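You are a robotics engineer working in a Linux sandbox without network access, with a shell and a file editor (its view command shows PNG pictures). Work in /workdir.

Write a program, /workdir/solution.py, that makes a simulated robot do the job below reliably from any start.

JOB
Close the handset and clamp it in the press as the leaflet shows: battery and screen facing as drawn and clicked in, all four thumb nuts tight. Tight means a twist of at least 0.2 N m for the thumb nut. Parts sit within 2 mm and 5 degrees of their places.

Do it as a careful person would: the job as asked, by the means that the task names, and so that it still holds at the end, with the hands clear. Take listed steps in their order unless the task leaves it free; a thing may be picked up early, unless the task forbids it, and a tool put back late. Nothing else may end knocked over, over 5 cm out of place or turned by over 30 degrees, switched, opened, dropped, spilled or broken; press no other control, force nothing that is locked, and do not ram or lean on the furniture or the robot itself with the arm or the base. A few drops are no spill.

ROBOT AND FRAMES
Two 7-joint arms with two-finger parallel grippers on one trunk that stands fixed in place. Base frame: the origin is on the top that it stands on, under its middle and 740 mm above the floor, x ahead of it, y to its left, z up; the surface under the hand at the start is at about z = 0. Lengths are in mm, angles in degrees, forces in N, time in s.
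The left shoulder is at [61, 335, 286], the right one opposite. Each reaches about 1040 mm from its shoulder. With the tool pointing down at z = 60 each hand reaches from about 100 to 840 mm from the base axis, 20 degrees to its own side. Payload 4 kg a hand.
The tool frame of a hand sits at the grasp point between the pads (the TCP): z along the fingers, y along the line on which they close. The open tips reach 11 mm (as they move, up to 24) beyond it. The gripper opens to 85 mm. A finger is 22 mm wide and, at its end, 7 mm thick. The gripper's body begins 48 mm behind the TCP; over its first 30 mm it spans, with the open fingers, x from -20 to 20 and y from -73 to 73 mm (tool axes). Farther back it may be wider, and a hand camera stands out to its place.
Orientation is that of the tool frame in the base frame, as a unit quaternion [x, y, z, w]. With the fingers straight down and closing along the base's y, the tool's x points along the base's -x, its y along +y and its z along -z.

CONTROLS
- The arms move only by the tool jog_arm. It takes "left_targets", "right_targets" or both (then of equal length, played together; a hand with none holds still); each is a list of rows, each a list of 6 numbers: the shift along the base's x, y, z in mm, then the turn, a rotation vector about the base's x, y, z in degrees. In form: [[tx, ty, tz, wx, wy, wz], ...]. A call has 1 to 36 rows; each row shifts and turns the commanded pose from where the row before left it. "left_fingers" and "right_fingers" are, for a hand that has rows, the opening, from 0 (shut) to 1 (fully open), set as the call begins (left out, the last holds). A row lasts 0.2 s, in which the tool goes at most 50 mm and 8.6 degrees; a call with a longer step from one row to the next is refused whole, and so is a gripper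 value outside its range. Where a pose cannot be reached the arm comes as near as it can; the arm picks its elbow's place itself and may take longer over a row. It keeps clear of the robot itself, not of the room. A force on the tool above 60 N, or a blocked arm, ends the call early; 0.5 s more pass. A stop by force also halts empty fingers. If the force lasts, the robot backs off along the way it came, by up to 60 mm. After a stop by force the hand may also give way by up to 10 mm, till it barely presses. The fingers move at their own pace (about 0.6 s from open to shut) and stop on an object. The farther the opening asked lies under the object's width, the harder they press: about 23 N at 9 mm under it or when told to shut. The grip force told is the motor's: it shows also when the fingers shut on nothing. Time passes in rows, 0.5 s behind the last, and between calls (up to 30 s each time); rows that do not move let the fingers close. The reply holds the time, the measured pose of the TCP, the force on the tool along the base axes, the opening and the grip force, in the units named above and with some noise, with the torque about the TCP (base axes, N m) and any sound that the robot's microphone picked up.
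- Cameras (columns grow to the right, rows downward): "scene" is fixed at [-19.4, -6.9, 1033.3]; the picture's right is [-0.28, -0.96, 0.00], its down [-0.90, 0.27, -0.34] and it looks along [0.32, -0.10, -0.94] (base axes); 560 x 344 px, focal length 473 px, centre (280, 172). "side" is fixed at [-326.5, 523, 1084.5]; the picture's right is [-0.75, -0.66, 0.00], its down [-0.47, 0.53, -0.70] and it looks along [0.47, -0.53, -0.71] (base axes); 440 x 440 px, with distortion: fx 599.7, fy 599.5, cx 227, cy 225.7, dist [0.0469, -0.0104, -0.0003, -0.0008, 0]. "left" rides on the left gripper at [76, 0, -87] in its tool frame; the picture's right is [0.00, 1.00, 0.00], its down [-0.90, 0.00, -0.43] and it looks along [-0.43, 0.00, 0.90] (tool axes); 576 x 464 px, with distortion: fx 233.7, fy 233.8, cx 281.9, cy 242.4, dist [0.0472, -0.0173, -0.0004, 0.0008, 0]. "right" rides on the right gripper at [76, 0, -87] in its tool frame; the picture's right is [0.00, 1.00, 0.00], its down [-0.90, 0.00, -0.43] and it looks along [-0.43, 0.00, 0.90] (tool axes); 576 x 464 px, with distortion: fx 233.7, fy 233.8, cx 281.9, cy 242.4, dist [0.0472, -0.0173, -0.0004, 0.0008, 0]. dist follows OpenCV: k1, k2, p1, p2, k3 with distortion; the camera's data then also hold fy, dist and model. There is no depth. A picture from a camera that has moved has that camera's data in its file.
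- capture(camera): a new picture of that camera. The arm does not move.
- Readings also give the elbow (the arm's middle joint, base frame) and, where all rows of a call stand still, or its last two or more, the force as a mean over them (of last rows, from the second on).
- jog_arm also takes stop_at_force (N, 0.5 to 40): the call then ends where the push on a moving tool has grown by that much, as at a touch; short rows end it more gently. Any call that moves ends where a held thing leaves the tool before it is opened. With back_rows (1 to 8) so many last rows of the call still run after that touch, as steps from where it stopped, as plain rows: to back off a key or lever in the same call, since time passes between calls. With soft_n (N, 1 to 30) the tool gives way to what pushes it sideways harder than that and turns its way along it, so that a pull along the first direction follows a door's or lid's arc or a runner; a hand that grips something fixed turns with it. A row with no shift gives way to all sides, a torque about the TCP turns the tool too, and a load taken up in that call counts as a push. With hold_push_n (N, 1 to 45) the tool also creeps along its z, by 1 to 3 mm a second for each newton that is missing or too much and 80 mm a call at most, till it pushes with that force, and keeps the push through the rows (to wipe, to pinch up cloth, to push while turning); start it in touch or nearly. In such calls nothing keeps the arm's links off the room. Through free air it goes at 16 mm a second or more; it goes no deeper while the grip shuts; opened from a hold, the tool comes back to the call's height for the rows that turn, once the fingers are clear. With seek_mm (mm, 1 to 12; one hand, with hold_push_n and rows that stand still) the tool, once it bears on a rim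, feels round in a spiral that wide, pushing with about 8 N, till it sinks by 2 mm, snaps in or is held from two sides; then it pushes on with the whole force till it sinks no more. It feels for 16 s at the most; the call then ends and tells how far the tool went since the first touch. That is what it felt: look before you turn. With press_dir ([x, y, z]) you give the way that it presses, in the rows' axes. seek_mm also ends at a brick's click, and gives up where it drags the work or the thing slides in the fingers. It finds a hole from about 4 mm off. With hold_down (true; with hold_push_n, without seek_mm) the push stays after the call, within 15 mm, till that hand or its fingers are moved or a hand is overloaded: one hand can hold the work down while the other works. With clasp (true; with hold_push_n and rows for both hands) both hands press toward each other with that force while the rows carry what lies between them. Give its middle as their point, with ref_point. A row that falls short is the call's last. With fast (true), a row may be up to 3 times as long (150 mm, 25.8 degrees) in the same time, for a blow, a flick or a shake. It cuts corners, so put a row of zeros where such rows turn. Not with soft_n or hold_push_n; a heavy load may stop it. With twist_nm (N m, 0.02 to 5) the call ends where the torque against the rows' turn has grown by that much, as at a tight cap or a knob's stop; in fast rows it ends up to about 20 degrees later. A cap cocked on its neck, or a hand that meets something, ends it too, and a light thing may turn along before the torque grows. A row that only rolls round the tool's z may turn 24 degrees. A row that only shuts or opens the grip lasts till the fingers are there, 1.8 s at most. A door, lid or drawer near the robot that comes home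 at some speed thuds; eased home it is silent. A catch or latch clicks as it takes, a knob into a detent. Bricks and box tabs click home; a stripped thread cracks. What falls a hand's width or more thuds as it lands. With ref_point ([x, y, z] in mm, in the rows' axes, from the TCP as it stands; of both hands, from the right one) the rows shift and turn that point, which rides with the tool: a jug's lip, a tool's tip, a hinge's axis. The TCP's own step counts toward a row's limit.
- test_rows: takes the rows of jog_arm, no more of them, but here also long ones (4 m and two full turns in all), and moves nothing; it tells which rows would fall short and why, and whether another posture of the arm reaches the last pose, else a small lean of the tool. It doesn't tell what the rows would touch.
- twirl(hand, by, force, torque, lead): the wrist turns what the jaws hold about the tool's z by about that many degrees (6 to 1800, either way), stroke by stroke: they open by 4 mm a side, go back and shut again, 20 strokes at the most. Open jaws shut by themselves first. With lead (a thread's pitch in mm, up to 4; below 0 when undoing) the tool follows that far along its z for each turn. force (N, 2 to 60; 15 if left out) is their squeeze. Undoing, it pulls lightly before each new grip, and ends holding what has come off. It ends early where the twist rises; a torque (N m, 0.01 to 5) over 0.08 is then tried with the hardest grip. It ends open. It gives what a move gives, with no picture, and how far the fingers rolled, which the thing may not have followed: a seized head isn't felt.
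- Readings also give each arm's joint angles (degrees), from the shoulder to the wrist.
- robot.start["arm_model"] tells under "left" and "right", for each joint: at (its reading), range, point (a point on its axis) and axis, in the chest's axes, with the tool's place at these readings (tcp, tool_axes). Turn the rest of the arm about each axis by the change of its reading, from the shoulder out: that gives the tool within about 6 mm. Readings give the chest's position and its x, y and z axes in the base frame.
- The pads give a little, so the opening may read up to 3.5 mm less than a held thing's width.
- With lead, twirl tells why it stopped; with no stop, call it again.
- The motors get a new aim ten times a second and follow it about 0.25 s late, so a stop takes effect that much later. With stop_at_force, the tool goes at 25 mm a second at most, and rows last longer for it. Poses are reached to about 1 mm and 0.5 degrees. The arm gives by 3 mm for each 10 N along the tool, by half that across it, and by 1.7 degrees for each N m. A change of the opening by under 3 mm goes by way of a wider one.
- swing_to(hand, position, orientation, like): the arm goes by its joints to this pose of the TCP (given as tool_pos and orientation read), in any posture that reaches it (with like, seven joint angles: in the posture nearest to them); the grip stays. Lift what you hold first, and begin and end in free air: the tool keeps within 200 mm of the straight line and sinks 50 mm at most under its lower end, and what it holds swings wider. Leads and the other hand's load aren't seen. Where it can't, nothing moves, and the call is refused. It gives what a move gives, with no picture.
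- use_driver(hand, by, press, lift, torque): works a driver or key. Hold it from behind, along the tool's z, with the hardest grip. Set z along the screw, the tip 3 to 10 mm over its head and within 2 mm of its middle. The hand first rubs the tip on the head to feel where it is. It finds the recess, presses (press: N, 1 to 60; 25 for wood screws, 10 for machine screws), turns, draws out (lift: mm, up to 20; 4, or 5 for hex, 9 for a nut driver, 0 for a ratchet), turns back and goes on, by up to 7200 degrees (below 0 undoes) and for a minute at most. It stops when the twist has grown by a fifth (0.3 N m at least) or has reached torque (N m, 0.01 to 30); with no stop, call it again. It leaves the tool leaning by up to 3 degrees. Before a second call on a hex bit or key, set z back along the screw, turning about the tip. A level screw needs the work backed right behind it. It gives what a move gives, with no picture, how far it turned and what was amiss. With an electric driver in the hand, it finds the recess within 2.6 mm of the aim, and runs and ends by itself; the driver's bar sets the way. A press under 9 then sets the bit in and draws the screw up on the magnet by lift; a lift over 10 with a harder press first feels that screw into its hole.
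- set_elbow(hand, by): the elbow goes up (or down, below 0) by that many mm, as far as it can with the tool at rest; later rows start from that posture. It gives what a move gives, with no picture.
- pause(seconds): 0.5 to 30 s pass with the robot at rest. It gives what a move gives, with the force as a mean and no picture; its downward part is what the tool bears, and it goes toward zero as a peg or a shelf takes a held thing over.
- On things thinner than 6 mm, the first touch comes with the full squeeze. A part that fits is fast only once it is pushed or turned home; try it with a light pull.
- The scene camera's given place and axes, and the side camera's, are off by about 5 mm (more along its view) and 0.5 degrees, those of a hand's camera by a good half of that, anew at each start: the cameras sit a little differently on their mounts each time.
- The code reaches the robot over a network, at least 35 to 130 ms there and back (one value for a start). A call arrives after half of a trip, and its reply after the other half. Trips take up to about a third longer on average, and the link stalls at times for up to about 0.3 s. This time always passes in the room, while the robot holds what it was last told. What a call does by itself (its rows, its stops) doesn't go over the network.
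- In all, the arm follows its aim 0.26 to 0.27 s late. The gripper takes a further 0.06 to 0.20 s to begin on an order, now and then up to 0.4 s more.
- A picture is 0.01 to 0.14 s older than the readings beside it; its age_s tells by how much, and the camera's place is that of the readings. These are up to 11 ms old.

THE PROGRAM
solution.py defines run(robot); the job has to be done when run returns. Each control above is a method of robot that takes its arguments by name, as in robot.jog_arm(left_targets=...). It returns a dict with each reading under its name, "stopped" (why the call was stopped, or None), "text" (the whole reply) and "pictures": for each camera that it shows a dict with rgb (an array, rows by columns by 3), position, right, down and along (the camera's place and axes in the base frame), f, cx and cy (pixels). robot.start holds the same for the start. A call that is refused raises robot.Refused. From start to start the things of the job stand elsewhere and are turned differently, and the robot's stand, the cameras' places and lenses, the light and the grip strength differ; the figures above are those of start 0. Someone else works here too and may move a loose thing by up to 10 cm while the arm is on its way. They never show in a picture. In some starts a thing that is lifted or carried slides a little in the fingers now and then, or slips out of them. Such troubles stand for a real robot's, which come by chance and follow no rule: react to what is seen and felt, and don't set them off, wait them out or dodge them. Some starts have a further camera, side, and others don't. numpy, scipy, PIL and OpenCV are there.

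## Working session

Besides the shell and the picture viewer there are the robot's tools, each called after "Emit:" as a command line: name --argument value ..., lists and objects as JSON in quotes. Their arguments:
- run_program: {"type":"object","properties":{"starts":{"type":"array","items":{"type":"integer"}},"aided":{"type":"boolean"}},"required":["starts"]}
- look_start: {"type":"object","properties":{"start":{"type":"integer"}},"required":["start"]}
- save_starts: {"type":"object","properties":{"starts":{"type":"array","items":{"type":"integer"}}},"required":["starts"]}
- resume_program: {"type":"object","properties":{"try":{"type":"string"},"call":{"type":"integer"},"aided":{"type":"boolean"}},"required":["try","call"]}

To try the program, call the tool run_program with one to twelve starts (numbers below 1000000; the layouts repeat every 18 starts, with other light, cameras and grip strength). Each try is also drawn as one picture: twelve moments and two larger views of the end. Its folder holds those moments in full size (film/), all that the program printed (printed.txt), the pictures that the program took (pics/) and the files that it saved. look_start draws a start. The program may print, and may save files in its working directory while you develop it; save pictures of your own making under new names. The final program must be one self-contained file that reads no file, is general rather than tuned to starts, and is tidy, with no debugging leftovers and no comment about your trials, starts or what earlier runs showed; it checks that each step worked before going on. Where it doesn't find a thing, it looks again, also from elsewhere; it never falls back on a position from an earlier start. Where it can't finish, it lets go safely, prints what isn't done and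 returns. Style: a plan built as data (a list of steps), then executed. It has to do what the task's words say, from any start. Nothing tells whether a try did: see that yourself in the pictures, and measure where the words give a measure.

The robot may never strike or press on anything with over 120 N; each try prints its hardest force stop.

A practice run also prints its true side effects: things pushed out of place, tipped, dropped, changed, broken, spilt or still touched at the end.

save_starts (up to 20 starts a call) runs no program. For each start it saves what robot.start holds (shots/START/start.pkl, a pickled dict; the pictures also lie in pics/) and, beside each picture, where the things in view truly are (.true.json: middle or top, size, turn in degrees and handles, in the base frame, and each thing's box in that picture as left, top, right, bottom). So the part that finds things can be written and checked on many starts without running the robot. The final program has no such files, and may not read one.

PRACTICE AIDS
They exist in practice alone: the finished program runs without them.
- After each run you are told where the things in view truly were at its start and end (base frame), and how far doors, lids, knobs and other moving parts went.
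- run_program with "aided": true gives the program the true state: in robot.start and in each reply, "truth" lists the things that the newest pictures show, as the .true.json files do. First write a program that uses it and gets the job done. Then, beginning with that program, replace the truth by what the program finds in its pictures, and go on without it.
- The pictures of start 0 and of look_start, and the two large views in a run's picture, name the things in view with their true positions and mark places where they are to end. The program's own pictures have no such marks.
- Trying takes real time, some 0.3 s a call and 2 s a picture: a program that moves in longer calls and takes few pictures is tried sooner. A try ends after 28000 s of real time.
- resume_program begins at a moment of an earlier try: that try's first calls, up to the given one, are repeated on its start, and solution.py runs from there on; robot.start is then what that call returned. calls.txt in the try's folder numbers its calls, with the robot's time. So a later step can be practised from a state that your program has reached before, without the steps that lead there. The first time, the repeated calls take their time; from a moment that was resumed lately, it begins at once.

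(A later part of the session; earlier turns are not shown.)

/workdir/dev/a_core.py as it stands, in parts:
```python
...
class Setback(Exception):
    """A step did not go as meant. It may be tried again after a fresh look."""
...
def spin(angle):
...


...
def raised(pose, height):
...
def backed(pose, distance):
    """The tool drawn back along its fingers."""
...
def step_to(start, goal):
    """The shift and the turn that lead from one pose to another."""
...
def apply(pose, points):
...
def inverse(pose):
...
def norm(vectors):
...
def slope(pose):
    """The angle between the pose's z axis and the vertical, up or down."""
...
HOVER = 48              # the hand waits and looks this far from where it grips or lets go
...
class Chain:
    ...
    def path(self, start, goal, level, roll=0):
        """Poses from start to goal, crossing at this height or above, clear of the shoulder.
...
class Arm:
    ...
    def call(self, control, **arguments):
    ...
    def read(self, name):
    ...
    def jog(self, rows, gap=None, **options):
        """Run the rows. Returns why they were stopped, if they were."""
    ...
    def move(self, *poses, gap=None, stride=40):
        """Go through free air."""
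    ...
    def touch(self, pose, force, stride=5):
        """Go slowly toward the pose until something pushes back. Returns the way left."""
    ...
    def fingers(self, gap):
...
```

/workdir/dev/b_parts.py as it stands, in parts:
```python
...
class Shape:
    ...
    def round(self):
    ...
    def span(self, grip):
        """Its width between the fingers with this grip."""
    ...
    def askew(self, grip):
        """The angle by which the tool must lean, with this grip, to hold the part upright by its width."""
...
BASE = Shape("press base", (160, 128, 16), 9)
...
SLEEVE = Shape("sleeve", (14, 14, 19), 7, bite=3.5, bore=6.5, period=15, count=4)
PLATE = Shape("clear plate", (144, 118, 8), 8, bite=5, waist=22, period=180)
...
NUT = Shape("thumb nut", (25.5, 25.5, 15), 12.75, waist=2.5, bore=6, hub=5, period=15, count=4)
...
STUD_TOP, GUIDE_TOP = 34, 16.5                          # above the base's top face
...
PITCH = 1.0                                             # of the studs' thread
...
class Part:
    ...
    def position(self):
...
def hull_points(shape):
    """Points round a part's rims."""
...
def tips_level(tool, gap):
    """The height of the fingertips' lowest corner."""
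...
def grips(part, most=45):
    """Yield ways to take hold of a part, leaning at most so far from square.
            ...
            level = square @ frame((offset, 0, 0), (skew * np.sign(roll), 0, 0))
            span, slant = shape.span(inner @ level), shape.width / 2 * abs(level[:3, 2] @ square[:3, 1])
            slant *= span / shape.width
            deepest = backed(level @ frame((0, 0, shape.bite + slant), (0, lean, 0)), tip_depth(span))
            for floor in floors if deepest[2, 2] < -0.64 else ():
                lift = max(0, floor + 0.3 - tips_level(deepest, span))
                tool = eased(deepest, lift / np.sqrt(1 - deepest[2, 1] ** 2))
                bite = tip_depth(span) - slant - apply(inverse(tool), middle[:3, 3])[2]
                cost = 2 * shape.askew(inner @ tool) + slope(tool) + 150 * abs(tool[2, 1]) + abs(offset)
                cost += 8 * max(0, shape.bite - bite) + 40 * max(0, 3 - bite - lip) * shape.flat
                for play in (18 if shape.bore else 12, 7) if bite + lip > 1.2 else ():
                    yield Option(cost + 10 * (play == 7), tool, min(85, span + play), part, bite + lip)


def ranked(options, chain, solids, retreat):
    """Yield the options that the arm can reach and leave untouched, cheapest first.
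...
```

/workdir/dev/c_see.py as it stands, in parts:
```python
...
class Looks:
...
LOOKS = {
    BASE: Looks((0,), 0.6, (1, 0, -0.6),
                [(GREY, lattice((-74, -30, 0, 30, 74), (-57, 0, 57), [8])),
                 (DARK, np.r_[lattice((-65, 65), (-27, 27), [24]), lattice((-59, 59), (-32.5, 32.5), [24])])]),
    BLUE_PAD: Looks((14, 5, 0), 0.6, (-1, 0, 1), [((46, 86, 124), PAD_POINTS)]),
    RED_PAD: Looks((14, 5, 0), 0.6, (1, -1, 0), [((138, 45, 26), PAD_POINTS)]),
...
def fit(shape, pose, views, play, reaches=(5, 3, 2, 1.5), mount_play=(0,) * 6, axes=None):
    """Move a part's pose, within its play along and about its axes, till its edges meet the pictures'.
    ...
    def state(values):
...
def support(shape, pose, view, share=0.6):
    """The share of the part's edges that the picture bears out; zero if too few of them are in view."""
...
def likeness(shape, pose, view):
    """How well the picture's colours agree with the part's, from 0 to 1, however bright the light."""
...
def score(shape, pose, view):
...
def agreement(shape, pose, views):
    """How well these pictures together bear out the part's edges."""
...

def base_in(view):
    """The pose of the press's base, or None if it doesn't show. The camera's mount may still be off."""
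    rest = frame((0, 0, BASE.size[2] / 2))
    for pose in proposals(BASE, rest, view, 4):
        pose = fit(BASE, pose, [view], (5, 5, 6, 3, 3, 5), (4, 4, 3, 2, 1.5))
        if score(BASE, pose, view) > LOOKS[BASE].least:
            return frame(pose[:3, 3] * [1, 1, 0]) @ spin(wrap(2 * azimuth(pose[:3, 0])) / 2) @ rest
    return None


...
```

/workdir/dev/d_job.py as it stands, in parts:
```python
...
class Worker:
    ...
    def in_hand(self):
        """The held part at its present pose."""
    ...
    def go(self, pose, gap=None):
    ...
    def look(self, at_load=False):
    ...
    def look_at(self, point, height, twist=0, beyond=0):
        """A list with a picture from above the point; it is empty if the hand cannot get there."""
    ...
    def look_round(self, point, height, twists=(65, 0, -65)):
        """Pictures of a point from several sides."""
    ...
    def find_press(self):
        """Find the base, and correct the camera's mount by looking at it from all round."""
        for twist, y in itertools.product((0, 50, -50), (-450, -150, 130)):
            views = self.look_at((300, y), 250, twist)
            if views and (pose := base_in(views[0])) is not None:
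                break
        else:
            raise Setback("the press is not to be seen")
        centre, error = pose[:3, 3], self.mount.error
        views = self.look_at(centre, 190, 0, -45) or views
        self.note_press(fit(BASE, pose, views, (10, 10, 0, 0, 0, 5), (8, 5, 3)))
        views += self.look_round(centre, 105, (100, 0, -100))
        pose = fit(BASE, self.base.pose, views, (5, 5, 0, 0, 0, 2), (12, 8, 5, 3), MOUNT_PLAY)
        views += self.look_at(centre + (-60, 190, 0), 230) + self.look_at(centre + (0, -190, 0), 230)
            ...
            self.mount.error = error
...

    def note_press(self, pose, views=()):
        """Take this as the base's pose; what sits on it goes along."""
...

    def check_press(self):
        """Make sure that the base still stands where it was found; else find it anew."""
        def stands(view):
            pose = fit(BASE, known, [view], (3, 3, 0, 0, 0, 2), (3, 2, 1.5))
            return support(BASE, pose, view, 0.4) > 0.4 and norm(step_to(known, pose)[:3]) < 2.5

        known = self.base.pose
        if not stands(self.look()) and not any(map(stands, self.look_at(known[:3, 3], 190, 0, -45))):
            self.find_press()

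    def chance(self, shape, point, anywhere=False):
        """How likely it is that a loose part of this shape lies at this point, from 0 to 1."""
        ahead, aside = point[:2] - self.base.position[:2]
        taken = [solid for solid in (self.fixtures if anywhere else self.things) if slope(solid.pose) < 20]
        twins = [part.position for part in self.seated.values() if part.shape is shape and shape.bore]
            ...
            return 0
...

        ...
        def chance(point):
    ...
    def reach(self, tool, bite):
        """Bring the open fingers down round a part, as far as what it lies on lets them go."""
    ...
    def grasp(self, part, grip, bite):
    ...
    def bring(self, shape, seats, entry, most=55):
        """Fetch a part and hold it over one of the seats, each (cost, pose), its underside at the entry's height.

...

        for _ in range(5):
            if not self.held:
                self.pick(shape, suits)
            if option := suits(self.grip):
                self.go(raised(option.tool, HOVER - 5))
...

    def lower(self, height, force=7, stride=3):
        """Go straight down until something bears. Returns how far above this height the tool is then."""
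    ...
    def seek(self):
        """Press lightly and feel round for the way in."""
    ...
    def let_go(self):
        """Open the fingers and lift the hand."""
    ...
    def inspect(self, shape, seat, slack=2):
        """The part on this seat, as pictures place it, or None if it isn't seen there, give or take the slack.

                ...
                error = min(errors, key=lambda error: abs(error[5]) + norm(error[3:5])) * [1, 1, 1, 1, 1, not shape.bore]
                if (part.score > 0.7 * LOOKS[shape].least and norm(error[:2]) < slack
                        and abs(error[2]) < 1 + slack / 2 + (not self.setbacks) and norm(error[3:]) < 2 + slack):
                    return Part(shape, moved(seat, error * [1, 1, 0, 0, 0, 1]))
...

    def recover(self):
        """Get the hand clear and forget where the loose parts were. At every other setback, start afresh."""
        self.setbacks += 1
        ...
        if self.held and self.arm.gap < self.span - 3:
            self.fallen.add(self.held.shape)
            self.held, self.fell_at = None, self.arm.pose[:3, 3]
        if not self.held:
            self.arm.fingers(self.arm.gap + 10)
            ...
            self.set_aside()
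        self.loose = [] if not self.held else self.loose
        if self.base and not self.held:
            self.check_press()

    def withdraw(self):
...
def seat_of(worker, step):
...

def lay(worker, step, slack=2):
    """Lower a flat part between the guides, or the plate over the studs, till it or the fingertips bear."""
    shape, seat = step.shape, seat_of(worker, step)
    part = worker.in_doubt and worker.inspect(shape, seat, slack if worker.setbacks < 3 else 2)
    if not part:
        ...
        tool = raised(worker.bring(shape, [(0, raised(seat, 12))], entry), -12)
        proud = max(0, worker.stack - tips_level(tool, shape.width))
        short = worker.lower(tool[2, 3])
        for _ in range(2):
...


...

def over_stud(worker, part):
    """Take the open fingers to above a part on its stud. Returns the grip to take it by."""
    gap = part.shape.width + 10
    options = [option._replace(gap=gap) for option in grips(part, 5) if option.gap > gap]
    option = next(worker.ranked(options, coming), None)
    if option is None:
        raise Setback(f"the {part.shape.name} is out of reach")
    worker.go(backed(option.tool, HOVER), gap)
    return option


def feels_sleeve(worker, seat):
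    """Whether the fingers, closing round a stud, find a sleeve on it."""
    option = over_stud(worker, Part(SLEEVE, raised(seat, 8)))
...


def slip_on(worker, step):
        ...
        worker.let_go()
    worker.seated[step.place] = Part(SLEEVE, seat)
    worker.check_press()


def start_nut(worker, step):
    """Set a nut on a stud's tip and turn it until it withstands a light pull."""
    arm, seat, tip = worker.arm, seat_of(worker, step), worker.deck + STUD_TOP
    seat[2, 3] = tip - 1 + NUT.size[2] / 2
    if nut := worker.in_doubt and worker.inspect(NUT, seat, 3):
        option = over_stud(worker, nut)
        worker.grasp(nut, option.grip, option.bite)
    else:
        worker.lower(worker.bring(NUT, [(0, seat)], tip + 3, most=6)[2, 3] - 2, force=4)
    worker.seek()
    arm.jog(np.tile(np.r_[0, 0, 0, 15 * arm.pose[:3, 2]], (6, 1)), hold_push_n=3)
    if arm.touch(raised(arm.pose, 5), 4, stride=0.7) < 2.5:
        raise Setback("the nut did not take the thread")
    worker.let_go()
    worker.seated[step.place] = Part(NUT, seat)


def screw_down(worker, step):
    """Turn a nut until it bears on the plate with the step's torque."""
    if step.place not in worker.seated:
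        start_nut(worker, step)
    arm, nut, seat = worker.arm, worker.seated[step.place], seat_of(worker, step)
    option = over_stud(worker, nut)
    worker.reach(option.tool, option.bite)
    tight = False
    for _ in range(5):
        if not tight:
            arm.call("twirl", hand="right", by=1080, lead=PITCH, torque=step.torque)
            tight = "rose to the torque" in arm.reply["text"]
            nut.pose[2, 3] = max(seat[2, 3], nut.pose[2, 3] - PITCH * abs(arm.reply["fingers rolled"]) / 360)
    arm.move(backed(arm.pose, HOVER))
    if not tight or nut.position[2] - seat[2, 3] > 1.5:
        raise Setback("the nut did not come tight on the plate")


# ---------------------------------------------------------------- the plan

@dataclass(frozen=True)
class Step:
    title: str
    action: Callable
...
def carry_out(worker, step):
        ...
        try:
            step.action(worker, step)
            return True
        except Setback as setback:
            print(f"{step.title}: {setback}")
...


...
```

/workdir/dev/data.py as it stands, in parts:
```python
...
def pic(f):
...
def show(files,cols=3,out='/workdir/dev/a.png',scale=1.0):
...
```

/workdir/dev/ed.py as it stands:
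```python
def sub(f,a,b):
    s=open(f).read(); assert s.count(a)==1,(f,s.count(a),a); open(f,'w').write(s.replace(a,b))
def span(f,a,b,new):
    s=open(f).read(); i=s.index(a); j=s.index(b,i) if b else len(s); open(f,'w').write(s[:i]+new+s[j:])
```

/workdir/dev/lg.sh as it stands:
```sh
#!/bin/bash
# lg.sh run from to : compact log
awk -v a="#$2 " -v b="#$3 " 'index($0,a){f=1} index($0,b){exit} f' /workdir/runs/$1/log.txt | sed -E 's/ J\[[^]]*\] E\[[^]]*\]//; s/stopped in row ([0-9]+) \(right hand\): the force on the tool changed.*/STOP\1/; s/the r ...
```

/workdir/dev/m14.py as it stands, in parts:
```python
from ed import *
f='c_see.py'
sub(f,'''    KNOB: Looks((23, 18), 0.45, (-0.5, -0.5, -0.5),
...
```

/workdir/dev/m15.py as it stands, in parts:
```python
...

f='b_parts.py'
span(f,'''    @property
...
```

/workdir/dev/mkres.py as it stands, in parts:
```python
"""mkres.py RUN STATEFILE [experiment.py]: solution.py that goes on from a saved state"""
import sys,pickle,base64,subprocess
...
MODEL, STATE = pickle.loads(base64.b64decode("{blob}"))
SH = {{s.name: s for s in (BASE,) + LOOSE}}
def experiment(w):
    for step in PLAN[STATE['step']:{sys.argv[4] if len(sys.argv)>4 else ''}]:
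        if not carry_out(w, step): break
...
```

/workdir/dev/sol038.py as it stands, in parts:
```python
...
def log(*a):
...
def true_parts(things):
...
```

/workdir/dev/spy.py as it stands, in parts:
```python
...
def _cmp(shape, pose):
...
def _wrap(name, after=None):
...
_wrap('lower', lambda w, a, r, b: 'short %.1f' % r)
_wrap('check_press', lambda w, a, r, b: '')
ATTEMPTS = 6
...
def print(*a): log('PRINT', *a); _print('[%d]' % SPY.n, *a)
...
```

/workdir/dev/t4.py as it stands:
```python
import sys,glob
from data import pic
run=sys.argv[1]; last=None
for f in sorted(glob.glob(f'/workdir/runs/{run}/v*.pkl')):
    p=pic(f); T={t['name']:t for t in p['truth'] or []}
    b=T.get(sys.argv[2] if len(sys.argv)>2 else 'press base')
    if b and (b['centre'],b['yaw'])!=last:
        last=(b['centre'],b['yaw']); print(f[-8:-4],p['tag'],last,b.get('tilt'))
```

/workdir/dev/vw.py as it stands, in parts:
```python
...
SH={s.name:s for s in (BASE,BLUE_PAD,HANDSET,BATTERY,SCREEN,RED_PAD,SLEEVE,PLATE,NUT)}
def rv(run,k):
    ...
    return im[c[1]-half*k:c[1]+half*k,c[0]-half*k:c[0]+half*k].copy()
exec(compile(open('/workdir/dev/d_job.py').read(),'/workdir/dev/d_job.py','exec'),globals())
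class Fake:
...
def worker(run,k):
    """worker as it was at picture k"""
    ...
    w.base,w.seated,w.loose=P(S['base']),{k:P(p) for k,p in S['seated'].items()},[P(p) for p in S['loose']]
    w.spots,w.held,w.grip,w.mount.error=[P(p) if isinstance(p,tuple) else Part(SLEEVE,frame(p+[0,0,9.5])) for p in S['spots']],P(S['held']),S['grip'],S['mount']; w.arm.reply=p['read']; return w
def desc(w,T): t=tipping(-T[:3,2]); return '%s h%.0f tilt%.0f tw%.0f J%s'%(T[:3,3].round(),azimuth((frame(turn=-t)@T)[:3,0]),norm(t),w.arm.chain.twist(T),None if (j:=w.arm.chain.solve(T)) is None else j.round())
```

View /workdir/dev/a.png

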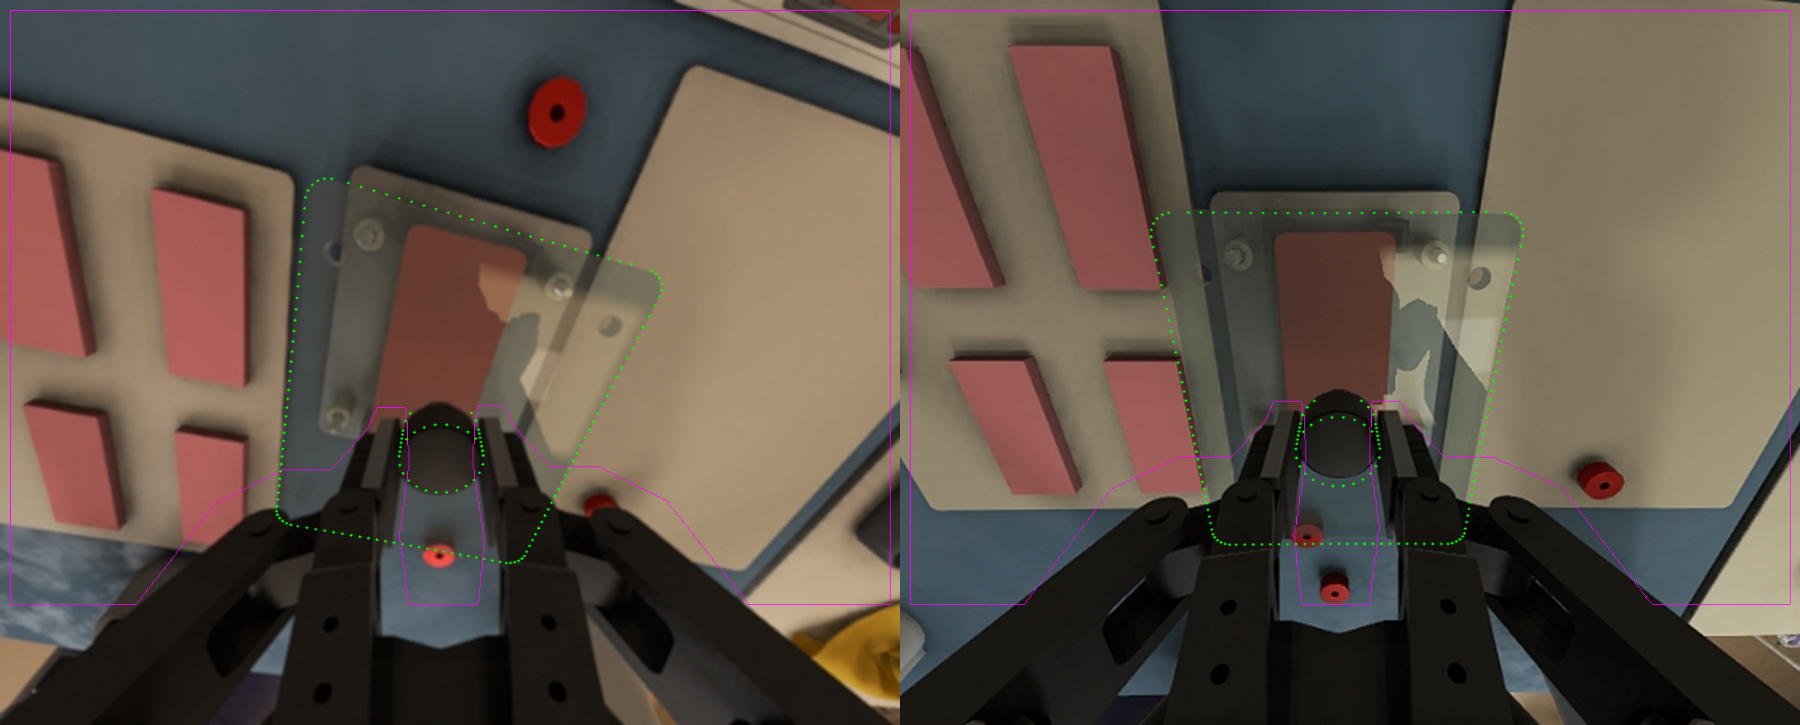

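```bash
cd /workdir/dev; cat > t5.py <<'E'
from vw import *
import re
def tb(v): 
    T=[p for p in true_parts(v.truth) if p.shape is BASE]; return T[0].pose if T else None
def corner(a,b): return norm(apply(a,hull_points(BASE))-apply(b,hull_points(BASE))).max()
for run in ('041_start58','041_start55'):
  txt=open(f'/workdir/runs/{run}/log.txt').read()
  for k,tag in re.findall(r'capture v(\d+) (check_press|inspect thumb|find_press)',txt):
    k=int(k)
    if k<30: continue
    v=rv(run,k); known=v.state['base'][1]; t=tb(v)
    if t is None: print(k,tag,'no base'); continue
    if t[:3,0]@known[:3,0]<0: t=t@spin(180)
    out='%s %d %s z%.0f true off %s |'%(run[-2:],k,tag[:5],v.tool[2,3],step_to(known,t)[[0,1,5]])
    for play,re_ in (((3,3,0,0,0,2),(3,2,1.5)),((6,6,0,0,0,3),(10,7,5,3,2,1.5))):
        p=fit(BASE,known,[v],play,re_); out+=' %s sup %.2f |'%(step_to(known,p)[[0,1,5]].round(1),support(BASE,p,v,.4))
    b=base_in(v)
    print(out,'true sup %.2f like %.2f'%(support(BASE,fit(BASE,t,[v],(1,1,0,0,0,1),(2,1.5)),v,.4),likeness(BASE,t,v)),b is not None)
E
python t5.py; python - <<'E'
import glob,pickle,sys,numpy as np
sys.path.insert(0,'/workdir/dev')
from data import pic
for d in sorted(glob.glob('/workdir/runs/0[34]*_start*')):
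    F=sorted(glob.glob(d+'/v*.pkl'))
    if len(F)<20: continue
    C=[]
    for f in F[::max(1,len(F)//8)]+F[-1:]:
        C+=[t['centre'][:2] for t in pic(f)['truth'] or [] if t['name']=='press base']
    if C and np.ptp(C,0).max()>3: print(d[-11:],C)
E
```

```text
58 33 check z106 true off [ 0.28 -0.1   0.02] | [-0.2  0.3 -0.1] sup 0.67 | [-0.2  0.3 -0.1] sup 0.67 | true sup 0.67 like 0.65 False
58 36 check z106 true off [ 0.28 -0.1   0.02] | [0.1 0.3 0.1] sup 0.81 | [0.1 0.3 0.1] sup 0.81 | true sup 0.81 like 0.72 True
58 39 check z91 true off [ 0.28 -0.1   0.02] | [ 0.2  0.2 -0.2] sup 0.75 | [ 0.2  0.2 -0.2] sup 0.75 | true sup 0.75 like 0.42 False
58 42 check z91 true off [ 0.28 -0.1   0.02] | [-0.2  0.7 -0. ] sup 0.44 | [-0.2 11.5  0. ] sup 0.73 | true sup 0.42 like 0.61 False
58 52 check z124 true off [-0.72  2.9   2.02] | [-1.2  1.1  2.5] sup 0.64 | [-1.2  1.2  2.5] sup 0.64 | true sup 0.65 like 0.58 False
58 53 inspe z122 true off [-0.72  2.9   2.02] | [-1.1  2.3  2.3] sup 0.77 | [-1.1  2.4  2.3] sup 0.77 | true sup 0.77 like 0.76 True
58 54 inspe z125 true off [-0.72  2.9   2.02] | [-0.8  3.1  2.3] sup 0.84 | [-0.8  3.1  2.3] sup 0.84 | true sup 0.84 like 0.55 False
58 55 inspe z123 true off [-0.72  2.9   2.02] | [-0.9  2.6  2.3] sup 0.86 | [-0.9  2.6  2.3] sup 0.86 | true sup 0.86 like 0.63 False
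58 81 check z110 true off [-0.72  3.9   2.02] | [0.2 4.  2.5] sup 0.00 | [0.2 4.1 2.6] sup 0.00 | true sup 0.00 like 0.82 False
58 82 check z190 true off [-0.72  3.9   2.02] | [-0.9 -0.5  2.4] sup 0.55 | [-1.1  4.1  2.4] sup 0.79 | true sup 0.78 like 0.59 False
58 83 inspe z124 true off [-0.72  3.9   2.02] | [-1.   3.5  2.6] sup 0.75 | [-1.1  3.5  2.6] sup 0.75 | true sup 0.75 like 0.61 False
58 84 inspe z123 true off [-0.72  3.9   2.02] | [-0.8  4.1  2.4] sup 0.77 | [-0.8  4.1  2.4] sup 0.77 | true sup 0.77 like 0.66 False
58 85 inspe z124 true off [-0.72  3.9   2.02] | [-0.7  3.7  2.4] sup 0.77 | [-0.7  3.7  2.4] sup 0.76 | true sup 0.76 like 0.62 False
58 101 check z110 true off [-0.72  3.9   2.02] | [0.3 3.9 2.5] sup 0.00 | [0.3 4.1 2.6] sup 0.00 | true sup 0.00 like 0.84 False
58 102 check z191 true off [-0.72  3.9   2.02] | [-1.  -0.5  2.5] sup 0.56 | [-1.2  3.8  2.4] sup 0.79 | true sup 0.78 like 0.56 False
58 103 inspe z123 true off [-0.72  3.9   2.02] | [-0.9  3.5  2.5] sup 0.76 | [-0.9  3.5  2.5] sup 0.76 | true sup 0.76 like 0.61 False
58 104 inspe z125 true off [-0.72  3.9   2.02] | [-0.7  4.1  2.4] sup 0.77 | [-0.7  4.1  2.4] sup 0.77 | true sup 0.77 like 0.68 False
58 105 inspe z124 true off [-0.72  3.9   2.02] | [-1.   3.6  2.4] sup 0.74 | [-1.1  3.6  2.5] sup 0.74 | true sup 0.74 like 0.62 False
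58 117 check z178 true off [ 8.28 -5.1   2.02] | [-1.7 -0.1  0.1] sup 0.15 | [ 6.4 -4.9  1.5] sup 0.61 | true sup 0.61 like 0.50 False
58 118 check z191 true off [ 8.28 -5.1   2.02] | [ 0.2 -3.3  0.3] sup 0.22 | [ 8.1 -4.7  1.6] sup 0.74 | true sup 0.73 like 0.57 False
58 119 find_ z248 true off [ 8.28 -5.1   2.02] | [ 7.8 -5.4  1.5] sup 0.65 | [  8.3 -12.2   1.5] sup 0.63 | true sup 0.66 like 0.50 False
58 120 find_ z250 true off [ 8.28 -5.1   2.02] | [-0.7 -1.1  0.9] sup 0.16 | [ 8.  -5.   1.6] sup 0.80 | true sup 0.80 like 0.56 False
58 121 find_ z250 true off [ 8.28 -5.1   2.02] | [ 1.9 -4.7  1.4] sup 0.40 | [ 8.1 -4.6  1.5] sup 0.78 | true sup 0.77 like 0.51 False
58 122 find_ z250 true off [ 8.28 -5.1   2.02] | [-0.  0. -0.] sup 0.00 | [ 7.8 -5.6  1.6] sup 0.00 | true sup 0.00 like 0.39 False
58 123 find_ z250 true off [ 8.28 -5.1   2.02] | [-2.9 -5.2  1.4] sup 0.49 | [ 8.1 -5.1  1.6] sup 0.79 | true sup 0.80 like 0.61 False
58 124 find_ z250 true off [ 8.28 -5.1   2.02] | [-1.8 -5.1  1.4] sup 0.40 | [ 7.8 -4.9  1.5] sup 0.62 | true sup 0.62 like 0.49 False
58 125 find_ z251 true off [ 8.28 -5.1   2.02] | [ 7.2 -6.   1.5] sup 0.73 | [ 7.3 -6.7  1.5] sup 0.75 | true sup 0.72 like 0.51 False
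58 126 find_ z249 true off [ 8.28 -5.1   2.02] | [ 0.5 -3.  -0.5] sup 0.24 | [ 8.2 -4.7  1.6] sup 0.85 | true sup 0.85 like 0.66 False
58 127 find_ z252 true off [ 8.28 -5.1   2.02] | [-1.3 -4.9  1.5] sup 0.32 | [ 8.3 -4.7  1.6] sup 0.68 | true sup 0.68 like 0.56 False
58 128 check z170 true off [ 8.28 -5.1   2.02] | [ 4.2 -3.5  0.1] sup 0.41 | [ 5.3 -5.1  1.6] sup 0.84 | true sup 0.58 like 0.68 False
58 129 check z190 true off [ 8.28 -5.1   2.02] | [ 1.1 -4.6  1. ] sup 0.41 | [ 8.  -4.8  1.6] sup 0.79 | true sup 0.79 like 0.61 False
58 130 find_ z252 true off [ 8.28 -5.1   2.02] | [ 8.1 -5.2  1.4] sup 0.67 | [ 8.2 -5.7  1.7] sup 0.69 | true sup 0.68 like 0.51 False
58 131 find_ z248 true off [ 8.28 -5.1   2.02] | [-1.1 -0.1  1.1] sup 0.17 | [ 8.  -4.9  1.6] sup 0.82 | true sup 0.82 like 0.60 False
58 132 find_ z250 true off [ 8.28 -5.1   2.02] | [ 0.1 -4.9  1.4] sup 0.38 | [ 8.3 -4.8  1.5] sup 0.77 | true sup 0.77 like 0.52 False
58 133 find_ z249 true off [ 8.28 -5.1   2.02] | [0.1 0.  0. ] sup 0.00 | [ 7.7 -5.6  1.6] sup 0.00 | true sup 0.00 like 0.42 False
58 134 find_ z251 true off [ 8.28 -5.1   2.02] | [-2.8 -5.   1.4] sup 0.54 | [ 8.1 -4.8  1.6] sup 0.81 | true sup 0.82 like 0.67 False
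58 135 find_ z252 true off [ 8.28 -5.1   2.02] | [-1.8 -5.3  1.2] sup 0.38 | [ 7.7 -5.1  1.5] sup 0.61 | true sup 0.62 like 0.46 False
58 136 find_ z249 true off [ 8.28 -5.1   2.02] | [ 7.1 -5.7  1.6] sup 0.74 | [ 7.2 -6.2  1.6] sup 0.76 | true sup 0.74 like 0.51 False
58 137 find_ z252 true off [ 8.28 -5.1   2.02] | [ 0.5 -3.5 -0.5] sup 0.28 | [ 7.9 -4.8  1.6] sup 0.85 | true sup 0.86 like 0.68 False
58 138 find_ z249 true off [ 8.28 -5.1   2.02] | [-1.7 -4.8  1.5] sup 0.32 | [ 8.1 -4.6  1.6] sup 0.69 | true sup 0.68 like 0.54 False
55 33 check z102 true off [ 0.12 -0.37  0.02] | [-0.1  0.1 -0.1] sup 0.79 | [-0.1  0.1 -0.1] sup 0.79 | true sup 0.79 like 0.60 False
55 36 check z104 true off [ 0.12 -0.37  0.02] | [ 0.2 -0.4  0. ] sup 0.74 | [ 0.2 -0.4  0. ] sup 0.74 | true sup 0.74 like 0.72 False
55 39 check z103 true off [ 0.12 -0.37  0.02] | [-0.2  0.1 -0.1] sup 0.71 | [-0.2  0.1 -0. ] sup 0.71 | true sup 0.71 like 0.37 False
55 42 check z102 true off [ 0.12 -0.37  0.02] | [-0.3 -0.3 -0.1] sup 0.61 | [-3.5 -0.3 -0. ] sup 0.69 | true sup 0.61 like 0.46 False
55 44 check z146 true off [ 0.12 -0.37  0.02] | [-0.2 -0.  -0.1] sup 0.65 | [-4.  -0.  -0.1] sup 0.84 | true sup 0.65 like 0.69 False
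55 66 check z166 true off [ 0.12 -0.37  0.02] | [0.3 3.  0.2] sup 0.77 | [0.3 3.  0.2] sup 0.77 | true sup 0.48 like 0.57 False
55 67 check z190 true off [ 0.12 -0.37  0.02] | [0.3 0.  0.3] sup 0.86 | [0.3 0.  0.3] sup 0.86 | true sup 0.86 like 0.61 False
55 68 check z166 true off [ 0.12 -0.37  0.02] | [0.3 2.7 0.4] sup 0.78 | [0.3 2.7 0.4] sup 0.78 | true sup 0.50 like 0.58 False
55 69 check z191 true off [ 0.12 -0.37  0.02] | [ 0.1 -0.2  0.3] sup 0.87 | [ 0.1 -0.2  0.3] sup 0.87 | true sup 0.87 like 0.62 False
55 70 check z172 true off [ 0.12 -0.37  0.02] | [ 0.2 -0.4  0.3] sup 0.80 | [ 0.2 -0.4  0.3] sup 0.80 | true sup 0.80 like 0.68 False
55 71 check z157 true off [ 1.12 -1.37  1.02] | [ 2.6 -0.9  1.1] sup 0.82 | [ 2.6 -0.9  1.1] sup 0.82 | true sup 0.82 like 0.66 False
55 72 check z190 true off [ 1.12 -1.37  1.02] | [ 0.5 -1.2  1. ] sup 0.86 | [ 0.5 -1.2  1. ] sup 0.86 | true sup 0.86 like 0.66 False
55 73 check z171 true off [ 1.12 -2.37  1.02] | [0.6 1.3 1.4] sup 0.75 | [0.6 1.3 1.4] sup 0.75 | true sup 0.50 like 0.59 False
55 74 check z172 true off [ 1.12 -2.37  1.02] | [ 0.5 -1.8  1.1] sup 0.79 | [ 0.5 -1.8  1.1] sup 0.79 | true sup 0.79 like 0.68 False
041_start58 [[345.0, -105.0], [345.0, -105.0], [345.0, -105.0], [344.0, -102.0], [344.0, -102.0], [344.0, -101.0], [344.0, -101.0], [353.0, -110.0], [353.0, -110.0], [353.0, -110.0]]
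```

```bash
cd /workdir/dev; cat > m16.py <<'E'
from ed import *
sub('b_parts.py','''cost = 2 * shape.askew(inner @ tool) + slope(tool) + 150 * abs(tool[2, 1]) + abs(offset)
''','''cost = 2 * shape.askew(inner @ tool) + slope(tool) + 150 * abs(tool[2, 1])
                cost += abs(offset) * (1 if shape.flat else 10)
''')
sub('c_see.py','''def base_in(view):
    """The pose of the press's base, or None if it doesn't show. The camera's mount may still be off."""''',
'''def base_in(view, least):
    """The pose of the press's base, or None if it doesn't show. The camera's mount may still be off."""''')
sub('c_see.py','if score(BASE, pose, view) > LOOKS[BASE].least:','if score(BASE, pose, view) > least:')
sub('d_job.py','''        for twist, y in itertools.product((0, 50, -50), (-450, -150, 130)):
            views = self.look_at((300, y), 250, twist)
            if views and (pose := base_in(views[0])) is not None:
''','''        least = LOOKS[BASE].least * (0.55 if self.seated else 1)    # what sits on the base hides its colours
        for twist, y in itertools.product((0, 50, -50), (-450, -150, 130)):
            views = self.look_at((300, y), 250, twist)
            if views and (pose := base_in(views[0], least)) is not None:
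''')
span('d_job.py','    def check_press(self):','    def chance(self','''    def check_press(self):
        """Make sure that the base still stands where it was found; else measure or find it anew."""
        known, view = self.base.pose, self.look()
        pose = fit(BASE, known, [view], (3, 3, 0, 0, 0, 2), (3, 2, 1.5))
        if support(BASE, pose, view, 0.4) < 0.45 or norm(apply(pose - known, hull_points(BASE))).max() > 1.8:
            views = self.look_round(known[:3, 3], 150)
            poses = [fit(BASE, known, views, (6, 6, 0, 0, 0, 3), (reach, 5, 3, 2, 1.5)) for reach in (3, 8, 14)]
            pose = max(poses, key=lambda pose: agreement(BASE, pose, views))
            if agreement(BASE, pose, views) > 0.55:
                self.note_press(pose)
            else:
                self.find_press()

''')
sub('d_job.py','''                if (part.score > 0.7 * LOOKS[shape].least and norm(error[:2]) < slack
''','''                if (part.score > 0.7 * LOOKS[shape].least and norm(error[:2]) < slack + (len(views) > 1)
''')
sub('d_job.py','''        proud = max(0, worker.stack - tips_level(tool, shape.width))
''','''        proud = 4 if shape is PLATE else max(0, worker.stack - tips_level(tool, shape.width))   # the knob may slide
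''')
sub('d_job.py','''def lay(worker, step, slack=2):
    """Lower a flat part between the guides, or the plate over the studs, till it or the fingertips bear."""
    shape, seat = step.shape, seat_of(worker, step)
''','''def lay(worker, step, slack=2):
    """Lower a flat part between the guides, or the plate over the studs, till it or the fingertips bear."""
    shape, seat = step.shape, seat_of(worker, step)
''')
span('d_job.py','def over_stud(','def feels_sleeve','''def over_stud(worker, part):
    """Take the open fingers to above a part on its stud, in line with it. Returns the grip to take it by."""
    gap = part.shape.width + 10
    options = [option._replace(gap=gap) for option in grips(part, 5)
               if option.gap > gap and norm(inverse(option.grip)[:2, 3]) < 2]
    option = next(worker.ranked(options, coming), None)
    if option is None:
        raise Setback(f"the {part.shape.name} is out of reach")
    worker.go(backed(option.tool, HOVER), gap)
    return option


''')
span('d_job.py','def start_nut(','# ---------------------------------------------------------------- the plan','''def start_nut(worker, step):
    """Set a nut on a stud's tip and turn it until it withstands a light pull."""
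    arm, seat, tip = worker.arm, seat_of(worker, step), worker.deck + STUD_TOP
    seat[2, 3] = tip - 1 + NUT.size[2] / 2
    if nut := worker.in_doubt and worker.inspect(NUT, seat, 3):
        option = over_stud(worker, nut)
        worker.grasp(nut, option.grip, option.bite)
    else:
        worker.lower(worker.bring(NUT, [(0, seat)], tip + 3, most=6)[2, 3] - 2, force=4)
    worker.seek()
    nut = worker.in_hand.position
    if norm(nut[:2] - seat[:2, 3]) > 5 or nut[2] < seat[2, 3] - 4.5:
        raise Setback("the nut did not find its stud")
    arm.jog(np.tile([0, 0, 0, 0, 0, -7.5], (12, 1)), hold_push_n=3, ref_point=(nut - arm.pose[:3, 3]).tolist())
    if arm.touch(raised(arm.pose, 5), 4, stride=0.7) < 2.5:
        raise Setback("the nut did not take the thread")
    worker.let_go()
    worker.seated[step.place] = Part(NUT, seat)


def screw_down(worker, step):
    """Turn a nut until it bears on the plate with the step's torque."""
    if step.place not in worker.seated:
        start_nut(worker, step)
    arm, nut, seat = worker.arm, worker.seated[step.place], seat_of(worker, step)
    option = over_stud(worker, nut)
    worker.reach(option.tool, option.bite)
    for _ in range(5):
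        stopped = arm.call("twirl", hand="right", by=1080, lead=PITCH, torque=step.torque)
        nut.pose[2, 3] = max(seat[2, 3], nut.pose[2, 3] - PITCH * abs(arm.reply["fingers rolled"]) / 360)
        if stopped:
            break
    if arm.gap < NUT.width / 2:
        del worker.seated[step.place]
        worker.lost(NUT)
        raise Setback("the nut is not on its stud")
    arm.fingers(option.gap)
    arm.move(backed(arm.pose, HOVER))
    if "rose to the torque" not in (stopped or "") or nut.position[2] - seat[2, 3] > 1.5:
        raise Setback("the nut did not come tight on the plate")
    worker.check_press()


''')
sub('d_job.py','''    def recover(self):
''','''    def lost(self, shape):
        """Note that a part has fallen somewhere under the hand."""
        self.fallen.add(shape)
        self.held, self.fell_at = None, self.arm.pose[:3, 3]

    def recover(self):
''')
sub('d_job.py','''            self.fallen.add(self.held.shape)
            self.held, self.fell_at = None, self.arm.pose[:3, 3]
''','''            self.lost(self.held.shape)
''')
sub('mkres.py','''    experiment(w)
\'\'\'+''','''    w.stands = {{SH[k]: p for k, p in STATE.get('stands', {{}}).items()}}; w.fallen = {{SH[k] for k in STATE.get('fallen', ())}}
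    experiment(w)
\'\'\'+''')
sub('vw.py','''; w.arm.reply=p['read']; return w''','''; w.arm.reply=p['read']
    w.stands={SH[k]:p for k,p in S.get('stands',{}).items()}; w.fallen={SH[k] for k in S.get('fallen',())}; w.fell_at=S.get('fell_at'); w.setbacks=S.get('setbacks',0); return w''')
E
PYTHONPATH=. python m16.py; grep -h "twirl" ../runs/041*/log.txt | sed 's/.*fingers rolled/R/' | sed 's/[0-9.]\+/N/g' | sort | uniq -c; grep -h -A3 "twirl" ../runs/041_start57/calls.txt | head; grep -h "seek=4" -B1 ../runs/03[78]*/log.txt ../runs/041*/log.txt | grep -c .; python - <<'E'
import glob,re
import numpy as np
for d in sorted(glob.glob('/workdir/runs/03[78]*')+glob.glob('/workdir/runs/041*')):
    txt=open(d+'/log.txt').read(); out=[]
    for b in txt.split('=== screw on nut')[1:]:
        for m in re.finditer(r'@ lower short (\S+).*\n.*seek=4.*first touch: (\[.*?\])',b): out.append(m[1]+m[2].replace(' ',''))
    print(d[-11:],*out)
E
```

```text
     60 R: N | strokes: N
      2 R: N | strokes: N | stopped: the grip shut on nothing
      8 R: N | strokes: N | stopped: the jaws are shut, and hold nothing
     54 R: N | strokes: N | stopped: the twist at the wrist rose to the torque asked for
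     16 R: N | strokes: N | stopped: the wrist has no room to roll
333 569.6 s twirl
334 641.9 s twirl
335 679.2 s twirl
336 680.3 s jog_arm
337 683.7 s jog_arm
338 684.8 s pause
--
370 792.0 s twirl
371 864.1 s twirl
372 901.6 s twirl
524
/037_start0
/038_start1 2.3[0.2,0.0,-0.3] -1.2[0.1,-0.3,-0.2] 1.6[-0.2,0.3,-0.3] 1.4[-2.3,0.4,-1.2]
038_start16 2.2[0.0,-0.2,-0.4] 2.2[0.0,0.1,-0.1] 3.5[3.2,-0.9,-1.7] 0.6[-1.4,0.7,-2.3]
038_start17 2.4[0.0,-0.1,-0.3] 1.7[-0.1,-0.4,-0.7] 2.4[-0.2,-0.3,-0.1] 0.3[-0.2,-0.2,-0.2]
038_start40 1.9[-0.3,-0.4,-0.6] 1.7[0.2,0.0,-0.4] 0.9[-0.6,-0.2,-0.5] 2.7[-1.8,-0.9,-0.6]
038_start41 3.4[-1.8,-0.5,-1.4] 3.8[0.0,0.0,-0.1] 4.7[-0.2,-0.3,-0.2] 3.1[0.1,-0.1,-0.2]
038_start42 2.1[0.0,0.7,-0.4] 2.2[-0.8,-0.6,0.0] 2.3[-1.0,-0.7,-0.8] 1.9[0.0,-0.1,-0.2]
038_start44 2.1[0.2,1.3,-0.4] 0.2[-0.4,0.0,-0.7] 2.2[-0.2,-0.1,-0.4] 1.9[-0.2,-0.2,-0.1]
038_start46 2.5[-0.2,-0.3,-0.3] 1.8[0.0,-0.2,-0.3] 1.5[0.2,0.0,-0.3] 2.9[0.1,0.0,-0.2]
038_start47 2.1[-0.1,-0.2,-0.7] 1.9[0.1,-0.1,-0.2] 2.6[-0.1,-0.2,-0.1] 2.0[-0.6,-0.3,0.0]
038_start52 2.0[-0.2,-0.1,-0.5] 2.1[-0.3,0.0,0.0] 2.1[0.0,0.1,-0.1] 2.6[-2.4,-2.4,-0.4]
038_start53 1.5[-0.2,-0.2,-0.1] 1.8[0.1,0.1,-0.2] 2.3[-0.3,-0.2,-0.2] 2.7[-0.2,-0.2,-0.7]
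/038_start9 2.1[-0.2,-0.1,-1.4] 2.1[-0.1,0.0,-0.4] 1.7[0.1,-0.1,-0.2] 1.8[-0.1,0.0,-0.3]
041_start54 1.8[0.2,-0.1,-0.2] 1.3[-0.1,0.1,-0.1] 1.9[-0.8,-0.1,-0.4] 2.7[-0.2,-0.1,-0.1]
041_start55 2.6[0.2,0.4,-0.7] 1.8[0.2,-0.1,-0.4]
041_start56 2.9[-0.2,-0.2,-0.1] 1.9[0.0,0.0,-0.6] 1.3[0.0,-0.1,-0.1] 2.0[-0.1,-0.2,-0.1]
041_start57 2.4[-0.6,-0.6,-0.7] 2.1[0.2,0.0,-0.3] 1.6[-0.1,-0.2,-0.5] 1.7[0.0,-0.2,-0.1]
041_start58 -1.0[-0.1,0.4,-1.0] 2.4[0.0,0.0,0.0] 3.1[-3.4,0.1,-0.8] 2.8[-0.4,-5.8,-5.9] 2.2[-2.1,6.0,-0.6] 2.8[1.7,-4.6,-5.7] 1.8[-8.7,4.0,-1.7] 2.4[-7.0,-9.5,-7.4]
041_start59 2.3[-0.3,-0.4,-0.3] 3.6[0.2,0.0,-0.2] 2.0[-1.3,-1.6,-0.8] 2.1[-2.0,-1.8,-0.3]
041_start60 1.6[-0.4,-0.5,-0.6] 1.8[0.0,0.1,-0.2] 2.1[-0.5,-0.1,-0.1] 2.3[0.2,-0.1,-0.2]
041_start61 3.0[-2.4,2.0,-2.7] 2.0[0.0,0.0,-0.3] 4.3[-0.5,-0.7,-0.2] 3.2[-0.1,2.3,-1.0]
```

```bash
cd /workdir/dev; cat > m17.py <<'E'
from ed import *
sub('d_job.py','''        stopped = arm.call("twirl", hand="right", by=1080, lead=PITCH, torque=step.torque)
        nut.pose[2, 3] = max(seat[2, 3], nut.pose[2, 3] - PITCH * abs(arm.reply["fingers rolled"]) / 360)
        if stopped:
            break
''','''        arm.call("twirl", hand="right", by=1080, lead=PITCH, torque=step.torque)
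        nut.pose[2, 3] = max(seat[2, 3], nut.pose[2, 3] - PITCH * abs(arm.reply["fingers rolled"]) / 360)
        if why := arm.reply["text"].partition("stopped:")[2]:
            break
''')
sub('d_job.py','''    if "rose to the torque" not in (stopped or "") or nut.position[2] - seat[2, 3] > 1.5:
        raise Setback("the nut did not come tight on the plate")
    worker.check_press()
''','''    if "rose to the torque" not in why or nut.position[2] - seat[2, 3] > 1.5:
        raise Setback("the nut did not come tight on the plate")
''')
sub('d_job.py','''    worker.seated[step.place] = Part(SLEEVE, seat)
    worker.check_press()
''','''    worker.seated[step.place] = Part(SLEEVE, seat)
''')
sub('d_job.py','''        self.loose = [] if not self.held else self.loose
        if self.base and not self.held:
            self.check_press()
''','''        if not self.held:
            self.loose = []
''')
sub('d_job.py','''        try:
            step.action(worker, step)
''','''        try:
            if worker.base and (not worker.held or worker.held.shape.bore):
                worker.check_press()
            step.action(worker, step)
''')
sub('spy.py',"""_wrap('check_press', lambda w, a, r, b: '')""","""_wrap('check_press', lambda w, a, r, b: _cmp(BASE, w.base.pose))""")
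E
PYTHONPATH=. python m17.py; ./lg.sh 041_start56 78 233 200 | grep -v "fing=85\|capture.*survey\|set_e" | head -90; python t4.py 041_start56 "open handset"
```

```text
  #78 capture v018 inspect blue pad
@   measure score 0.66 err [-0.9 -0.6  0.   0.   0.   0.5]
@ inspect blue pad off [-0.9 -0.6  0.   0.   0.   0.5] at [ 344.9 -105.3   18. ] slope 0.0 err [-0.1 -0.3  0. ] yaw -0.4 ttilt 0
=== lay the open handset on the pad  (call 78, t 143)
  #79 j4 fing=71 t144/265 [427.5, 13.7, 84.7] h0.2 tilt0.2 gap70.7 F[-1  0  0] 
  #81 capture v019 confirm open handset
@ confirm open handset at [427.4  14.8  17.5] slope 0.0 err [ 0.4 -0.2  0. ] yaw 0.0 ttilt 0
  #82 j1 t147/267 [428.8, 13.7, 54.0] h0.2 tilt0.1 gap70.7 F[0 1 0] 
  #83 j5 stop=6 t148/267 [427.0, 16.2, 29.4] h-0.3 tilt0.1 gap70.7 F[ 0  0 -1] 
  #84 j1 t149/268 [427.4, 16.3, 30.5] h0.3 tilt0.4 gap70.7 F[0 0 0] 
  #85 j1 t150/268 [427.0, 14.6, 30.0] h-0.3 tilt0.1 gap70.7 F[0 0 0] 
  #86 j1 fing=53 t151/269 [427.1, 14.7, 30.1] h-0.3 tilt0.2 gap58.7 F[ 0  0 -1] 
  #87 j2 t153/270 [426.2, 15.8, 78.9] h-0.3 tilt0.2 gap54.0 F[0 1 0] stopped in row 2 (right hand): the held thing left the tool; the commanded pose is now the measured one
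SETBACK in pick the part slipped out of the fingers
SETBACK in bring the part slipped out of the fingers
PRINT lay the open handset on the pad: the part slipped out of the fingers
  #89 j1 fing=64 t156/272 [426.2, 15.8, 78.9] h-0.3 tilt0.2 gap64.1 F[0 0 0] 
  #90 j10 stop=10 t158/273 [426.2, 15.7, 126.7] h-0.3 tilt0.3 gap64.1 F[0 0 1] 
  #92 capture v020 check_press 
@ check_press 
@ recover 
  #95 capture v021 inspect open handset
  #98 capture v022 inspect open handset
  #101 capture v023 inspect open handset
@   measure score 0.00 err [2.6 0.1 0.  0.  0.  0.5]
@ inspect open handset NOT SEEN
@ survey 
@    open handset [427.6  15.5  17.5] slope 0 score 0.87 n7
@    battery [353.8 180.4  16. ] slope 0 score 0.69 n2
@    screen [280.6 105.3  16. ] slope 0 score 0.86 n5
@    red pad [427.8 105.4  16.5] slope 0 score 0.87 n5
@    clear plate [ 424.3 -289.8    9. ] slope 0 score 0.86 n3
@    thumb nut [185.2 -81.4   7.5] slope 0 score 0.79 n7
@    thumb nut [ 241.  -292.5   12.5] slope 0 score 0.75 n4
@    thumb nut [ 152.8 -235.5    7.5] slope 0 score 0.69 n6
@    thumb nut [ 117.4 -103.2    7.5] slope 0 score 0.67 n4
@    sleeve [ 465.5 -101.    10.8] slope 1 score 0.88 n9
@    sleeve [ 188.5 -134.     9.5] slope 0 score 0.83 n5
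@    sleeve [ 346.2 -384.2   14.5] slope 0 score 0.80 n5
@    sleeve [231.7 -88.8   9.5] slope 0 score 0.78 n9
  #136 j12 fing=71 t247/373 [439.3, 14.9, 80.7] h-0.5 tilt0.4 gap71.2 F[ 0 -1  0] 
  #138 capture v035 confirm open handset
@ confirm open handset at [427.   15.1  17.5] slope 0.0 err [-0.   0.1  0. ] yaw 0.5 ttilt 0
  #139 j1 t250/376 [443.9, 14.8, 56.5] h-0.3 tilt0.2 gap71.2 F[0 0 0] 
  #140 j6 stop=6 t251/377 [443.4, 16.0, 28.3] h-0.5 tilt0.2 gap71.2 F[0 0 0] 
  #141 j1 t253/377 [441.0, 15.4, 29.4] h-0.5 tilt0.4 gap71.2 F[0 0 0] 
  #142 j1 t254/378 [442.6, 16.0, 31.2] h-0.5 tilt0.2 gap71.2 F[0 0 0] 
  #143 j1 t255/378 [441.2, 14.1, 30.7] h-0.5 tilt0.4 gap71.2 F[-1  0  0] 
  #144 j1 t256/379 [442.7, 15.3, 30.8] h-0.5 tilt0.2 gap71.2 F[0 1 0] 
  #145 j1 t256/379 [441.2, 14.7, 29.9] h-0.5 tilt0.3 gap71.2 F[-1  0  0] 
  #146 j1 t257/380 [441.9, 15.3, 31.4] h-0.5 tilt0.5 gap71.2 F[-1 -1  0] 
  #147 j1 fing=54 t258/380 [442.1, 15.7, 31.0] h-0.5 tilt0.5 gap58.8 F[1 0 1] 
  #148 j2 t259/381 [438.8, 14.5, 80.7] h-0.5 tilt0.5 gap58.8 F[-1  0 -2] 
  #149 j4 t262/383 [363.6, -107.3, 89.6] h0.0 tilt0.3 gap53.8 F[ 0 -1  0] stopped in row 4 (right hand): the held thing left the tool; the commanded pose is now the measured one
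SETBACK in bring the part slipped out of the fingers
PRINT lay the open handset on the pad: the part slipped out of the fingers
  #151 j1 fing=64 t264/384 [363.6, -107.3, 89.6] h0.0 tilt0.3 gap64.2 F[-1  1  1] 
  #152 j10 stop=10 t267/386 [363.6, -107.8, 137.4] h0.1 tilt0.2 gap64.2 F[1 0 0] 
  #154 capture v036 check_press 
@ check_press 
@ recover 
  #157 capture v037 inspect open handset
  #160 capture v038 inspect open handset
  #163 capture v039 inspect open handset
@   measure score 0.71 err [-0.  -0.1 -0.3 -0.4  0.3 -0.1]
@   measure score 0.70 err [ 0.4 -1.7 -1.2 27.3  1.4  3.2]
@   measure score 0.35 err [  0.3  -4.2 -14.2  42.6   1.7   0.1]
@   measure score 0.27 err [  0.2  -3.8 -12.2 -39.9  -1.3  -0.1]
@   measure score 0.15 err [ -2.5   4.6  17.9 -29.4  -0.3   0.5]
@   measure score 0.11 err [-1.3  0.3 -0.2  2.4 -1.   1. ]
@   measure score 0.09 err [ -0.   -1.  -10.5 -53.    0.8   1.2]
@   measure score 0.07 err [  1.4   1.5  17.7 -20.5  -0.1  -0. ]
@   measure score 0.33 err [ -0.4  -1.4  -8.8 -31.7  -6.4   0.1]
@   measure score 0.39 err [-0.5  0.   1.3 -1.  -3.2 -0.7]
@   measure score 0.24 err [ -0.   -1.5 -12.5 -54.9  -3.8   0.2]
@   measure score 0.30 err [  1.1  -1.5   2.1 -35.9  -5.6   0.9]
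@   measure score 0.30 err [  0.9  -1.4   3.4 -36.3  -4.5   0.5]
@   measure score 0.70 err [-0.3 -0.3  1.7 23.6 -4.4  3.8]
@   measure score 0.39 err [ -1.4  -3.6 -13.2 -22.9  -3.1   0.7]
@   measure score 0.29 err [ -1.1  -3.3 -10.2 -40.9  -3.2  -0.3]
@   measure score 0.06 err [  1.1   2.6  22.4 -29.8  -2.4   0.6]
@   measure score 0.21 err [ -0.3  -2.6  -7.8 -51.7  -2.2  -0. ]
@   measure score 0.13 err [  0.1   2.5  21.1 -22.4  -1.3   0.1]
@ inspect open handset NOT SEEN
@ survey 
@    open handset [ 359.6 -111.5   31.6] slope 7 score 0.79 n8
@    battery [353.7 180.4  16. ] slope 0 score 0.68 n2
@    screen [280.7 105.3  16. ] slope 0 score 0.85 n3
@    red pad [427.9 105.3  16.5] slope 0 score 0.87 n3
@    clear plate [ 424.2 -289.9   10. ] slope 0 score 0.91 n6
v000 find_press  ([427.0, 15.0, 17.0], -90.0) 0
v020 check_press  ([427.0, 15.0, 17.0], -91.0) 0
v036 check_press  ([359.0, -111.0, 31.0], -88.0) 7
v054 gauge open handset ([346.0, -105.0, 78.0], -90.0) 1
v055 inspect open handset ([345.0, -105.0, 23.0], -90.0) 0
v121 confirm thumb nut ([345.0, -105.0, 23.0], -89.0) 0
v127 confirm thumb nut ([345.0, -105.0, 23.0], -90.0) 0
```

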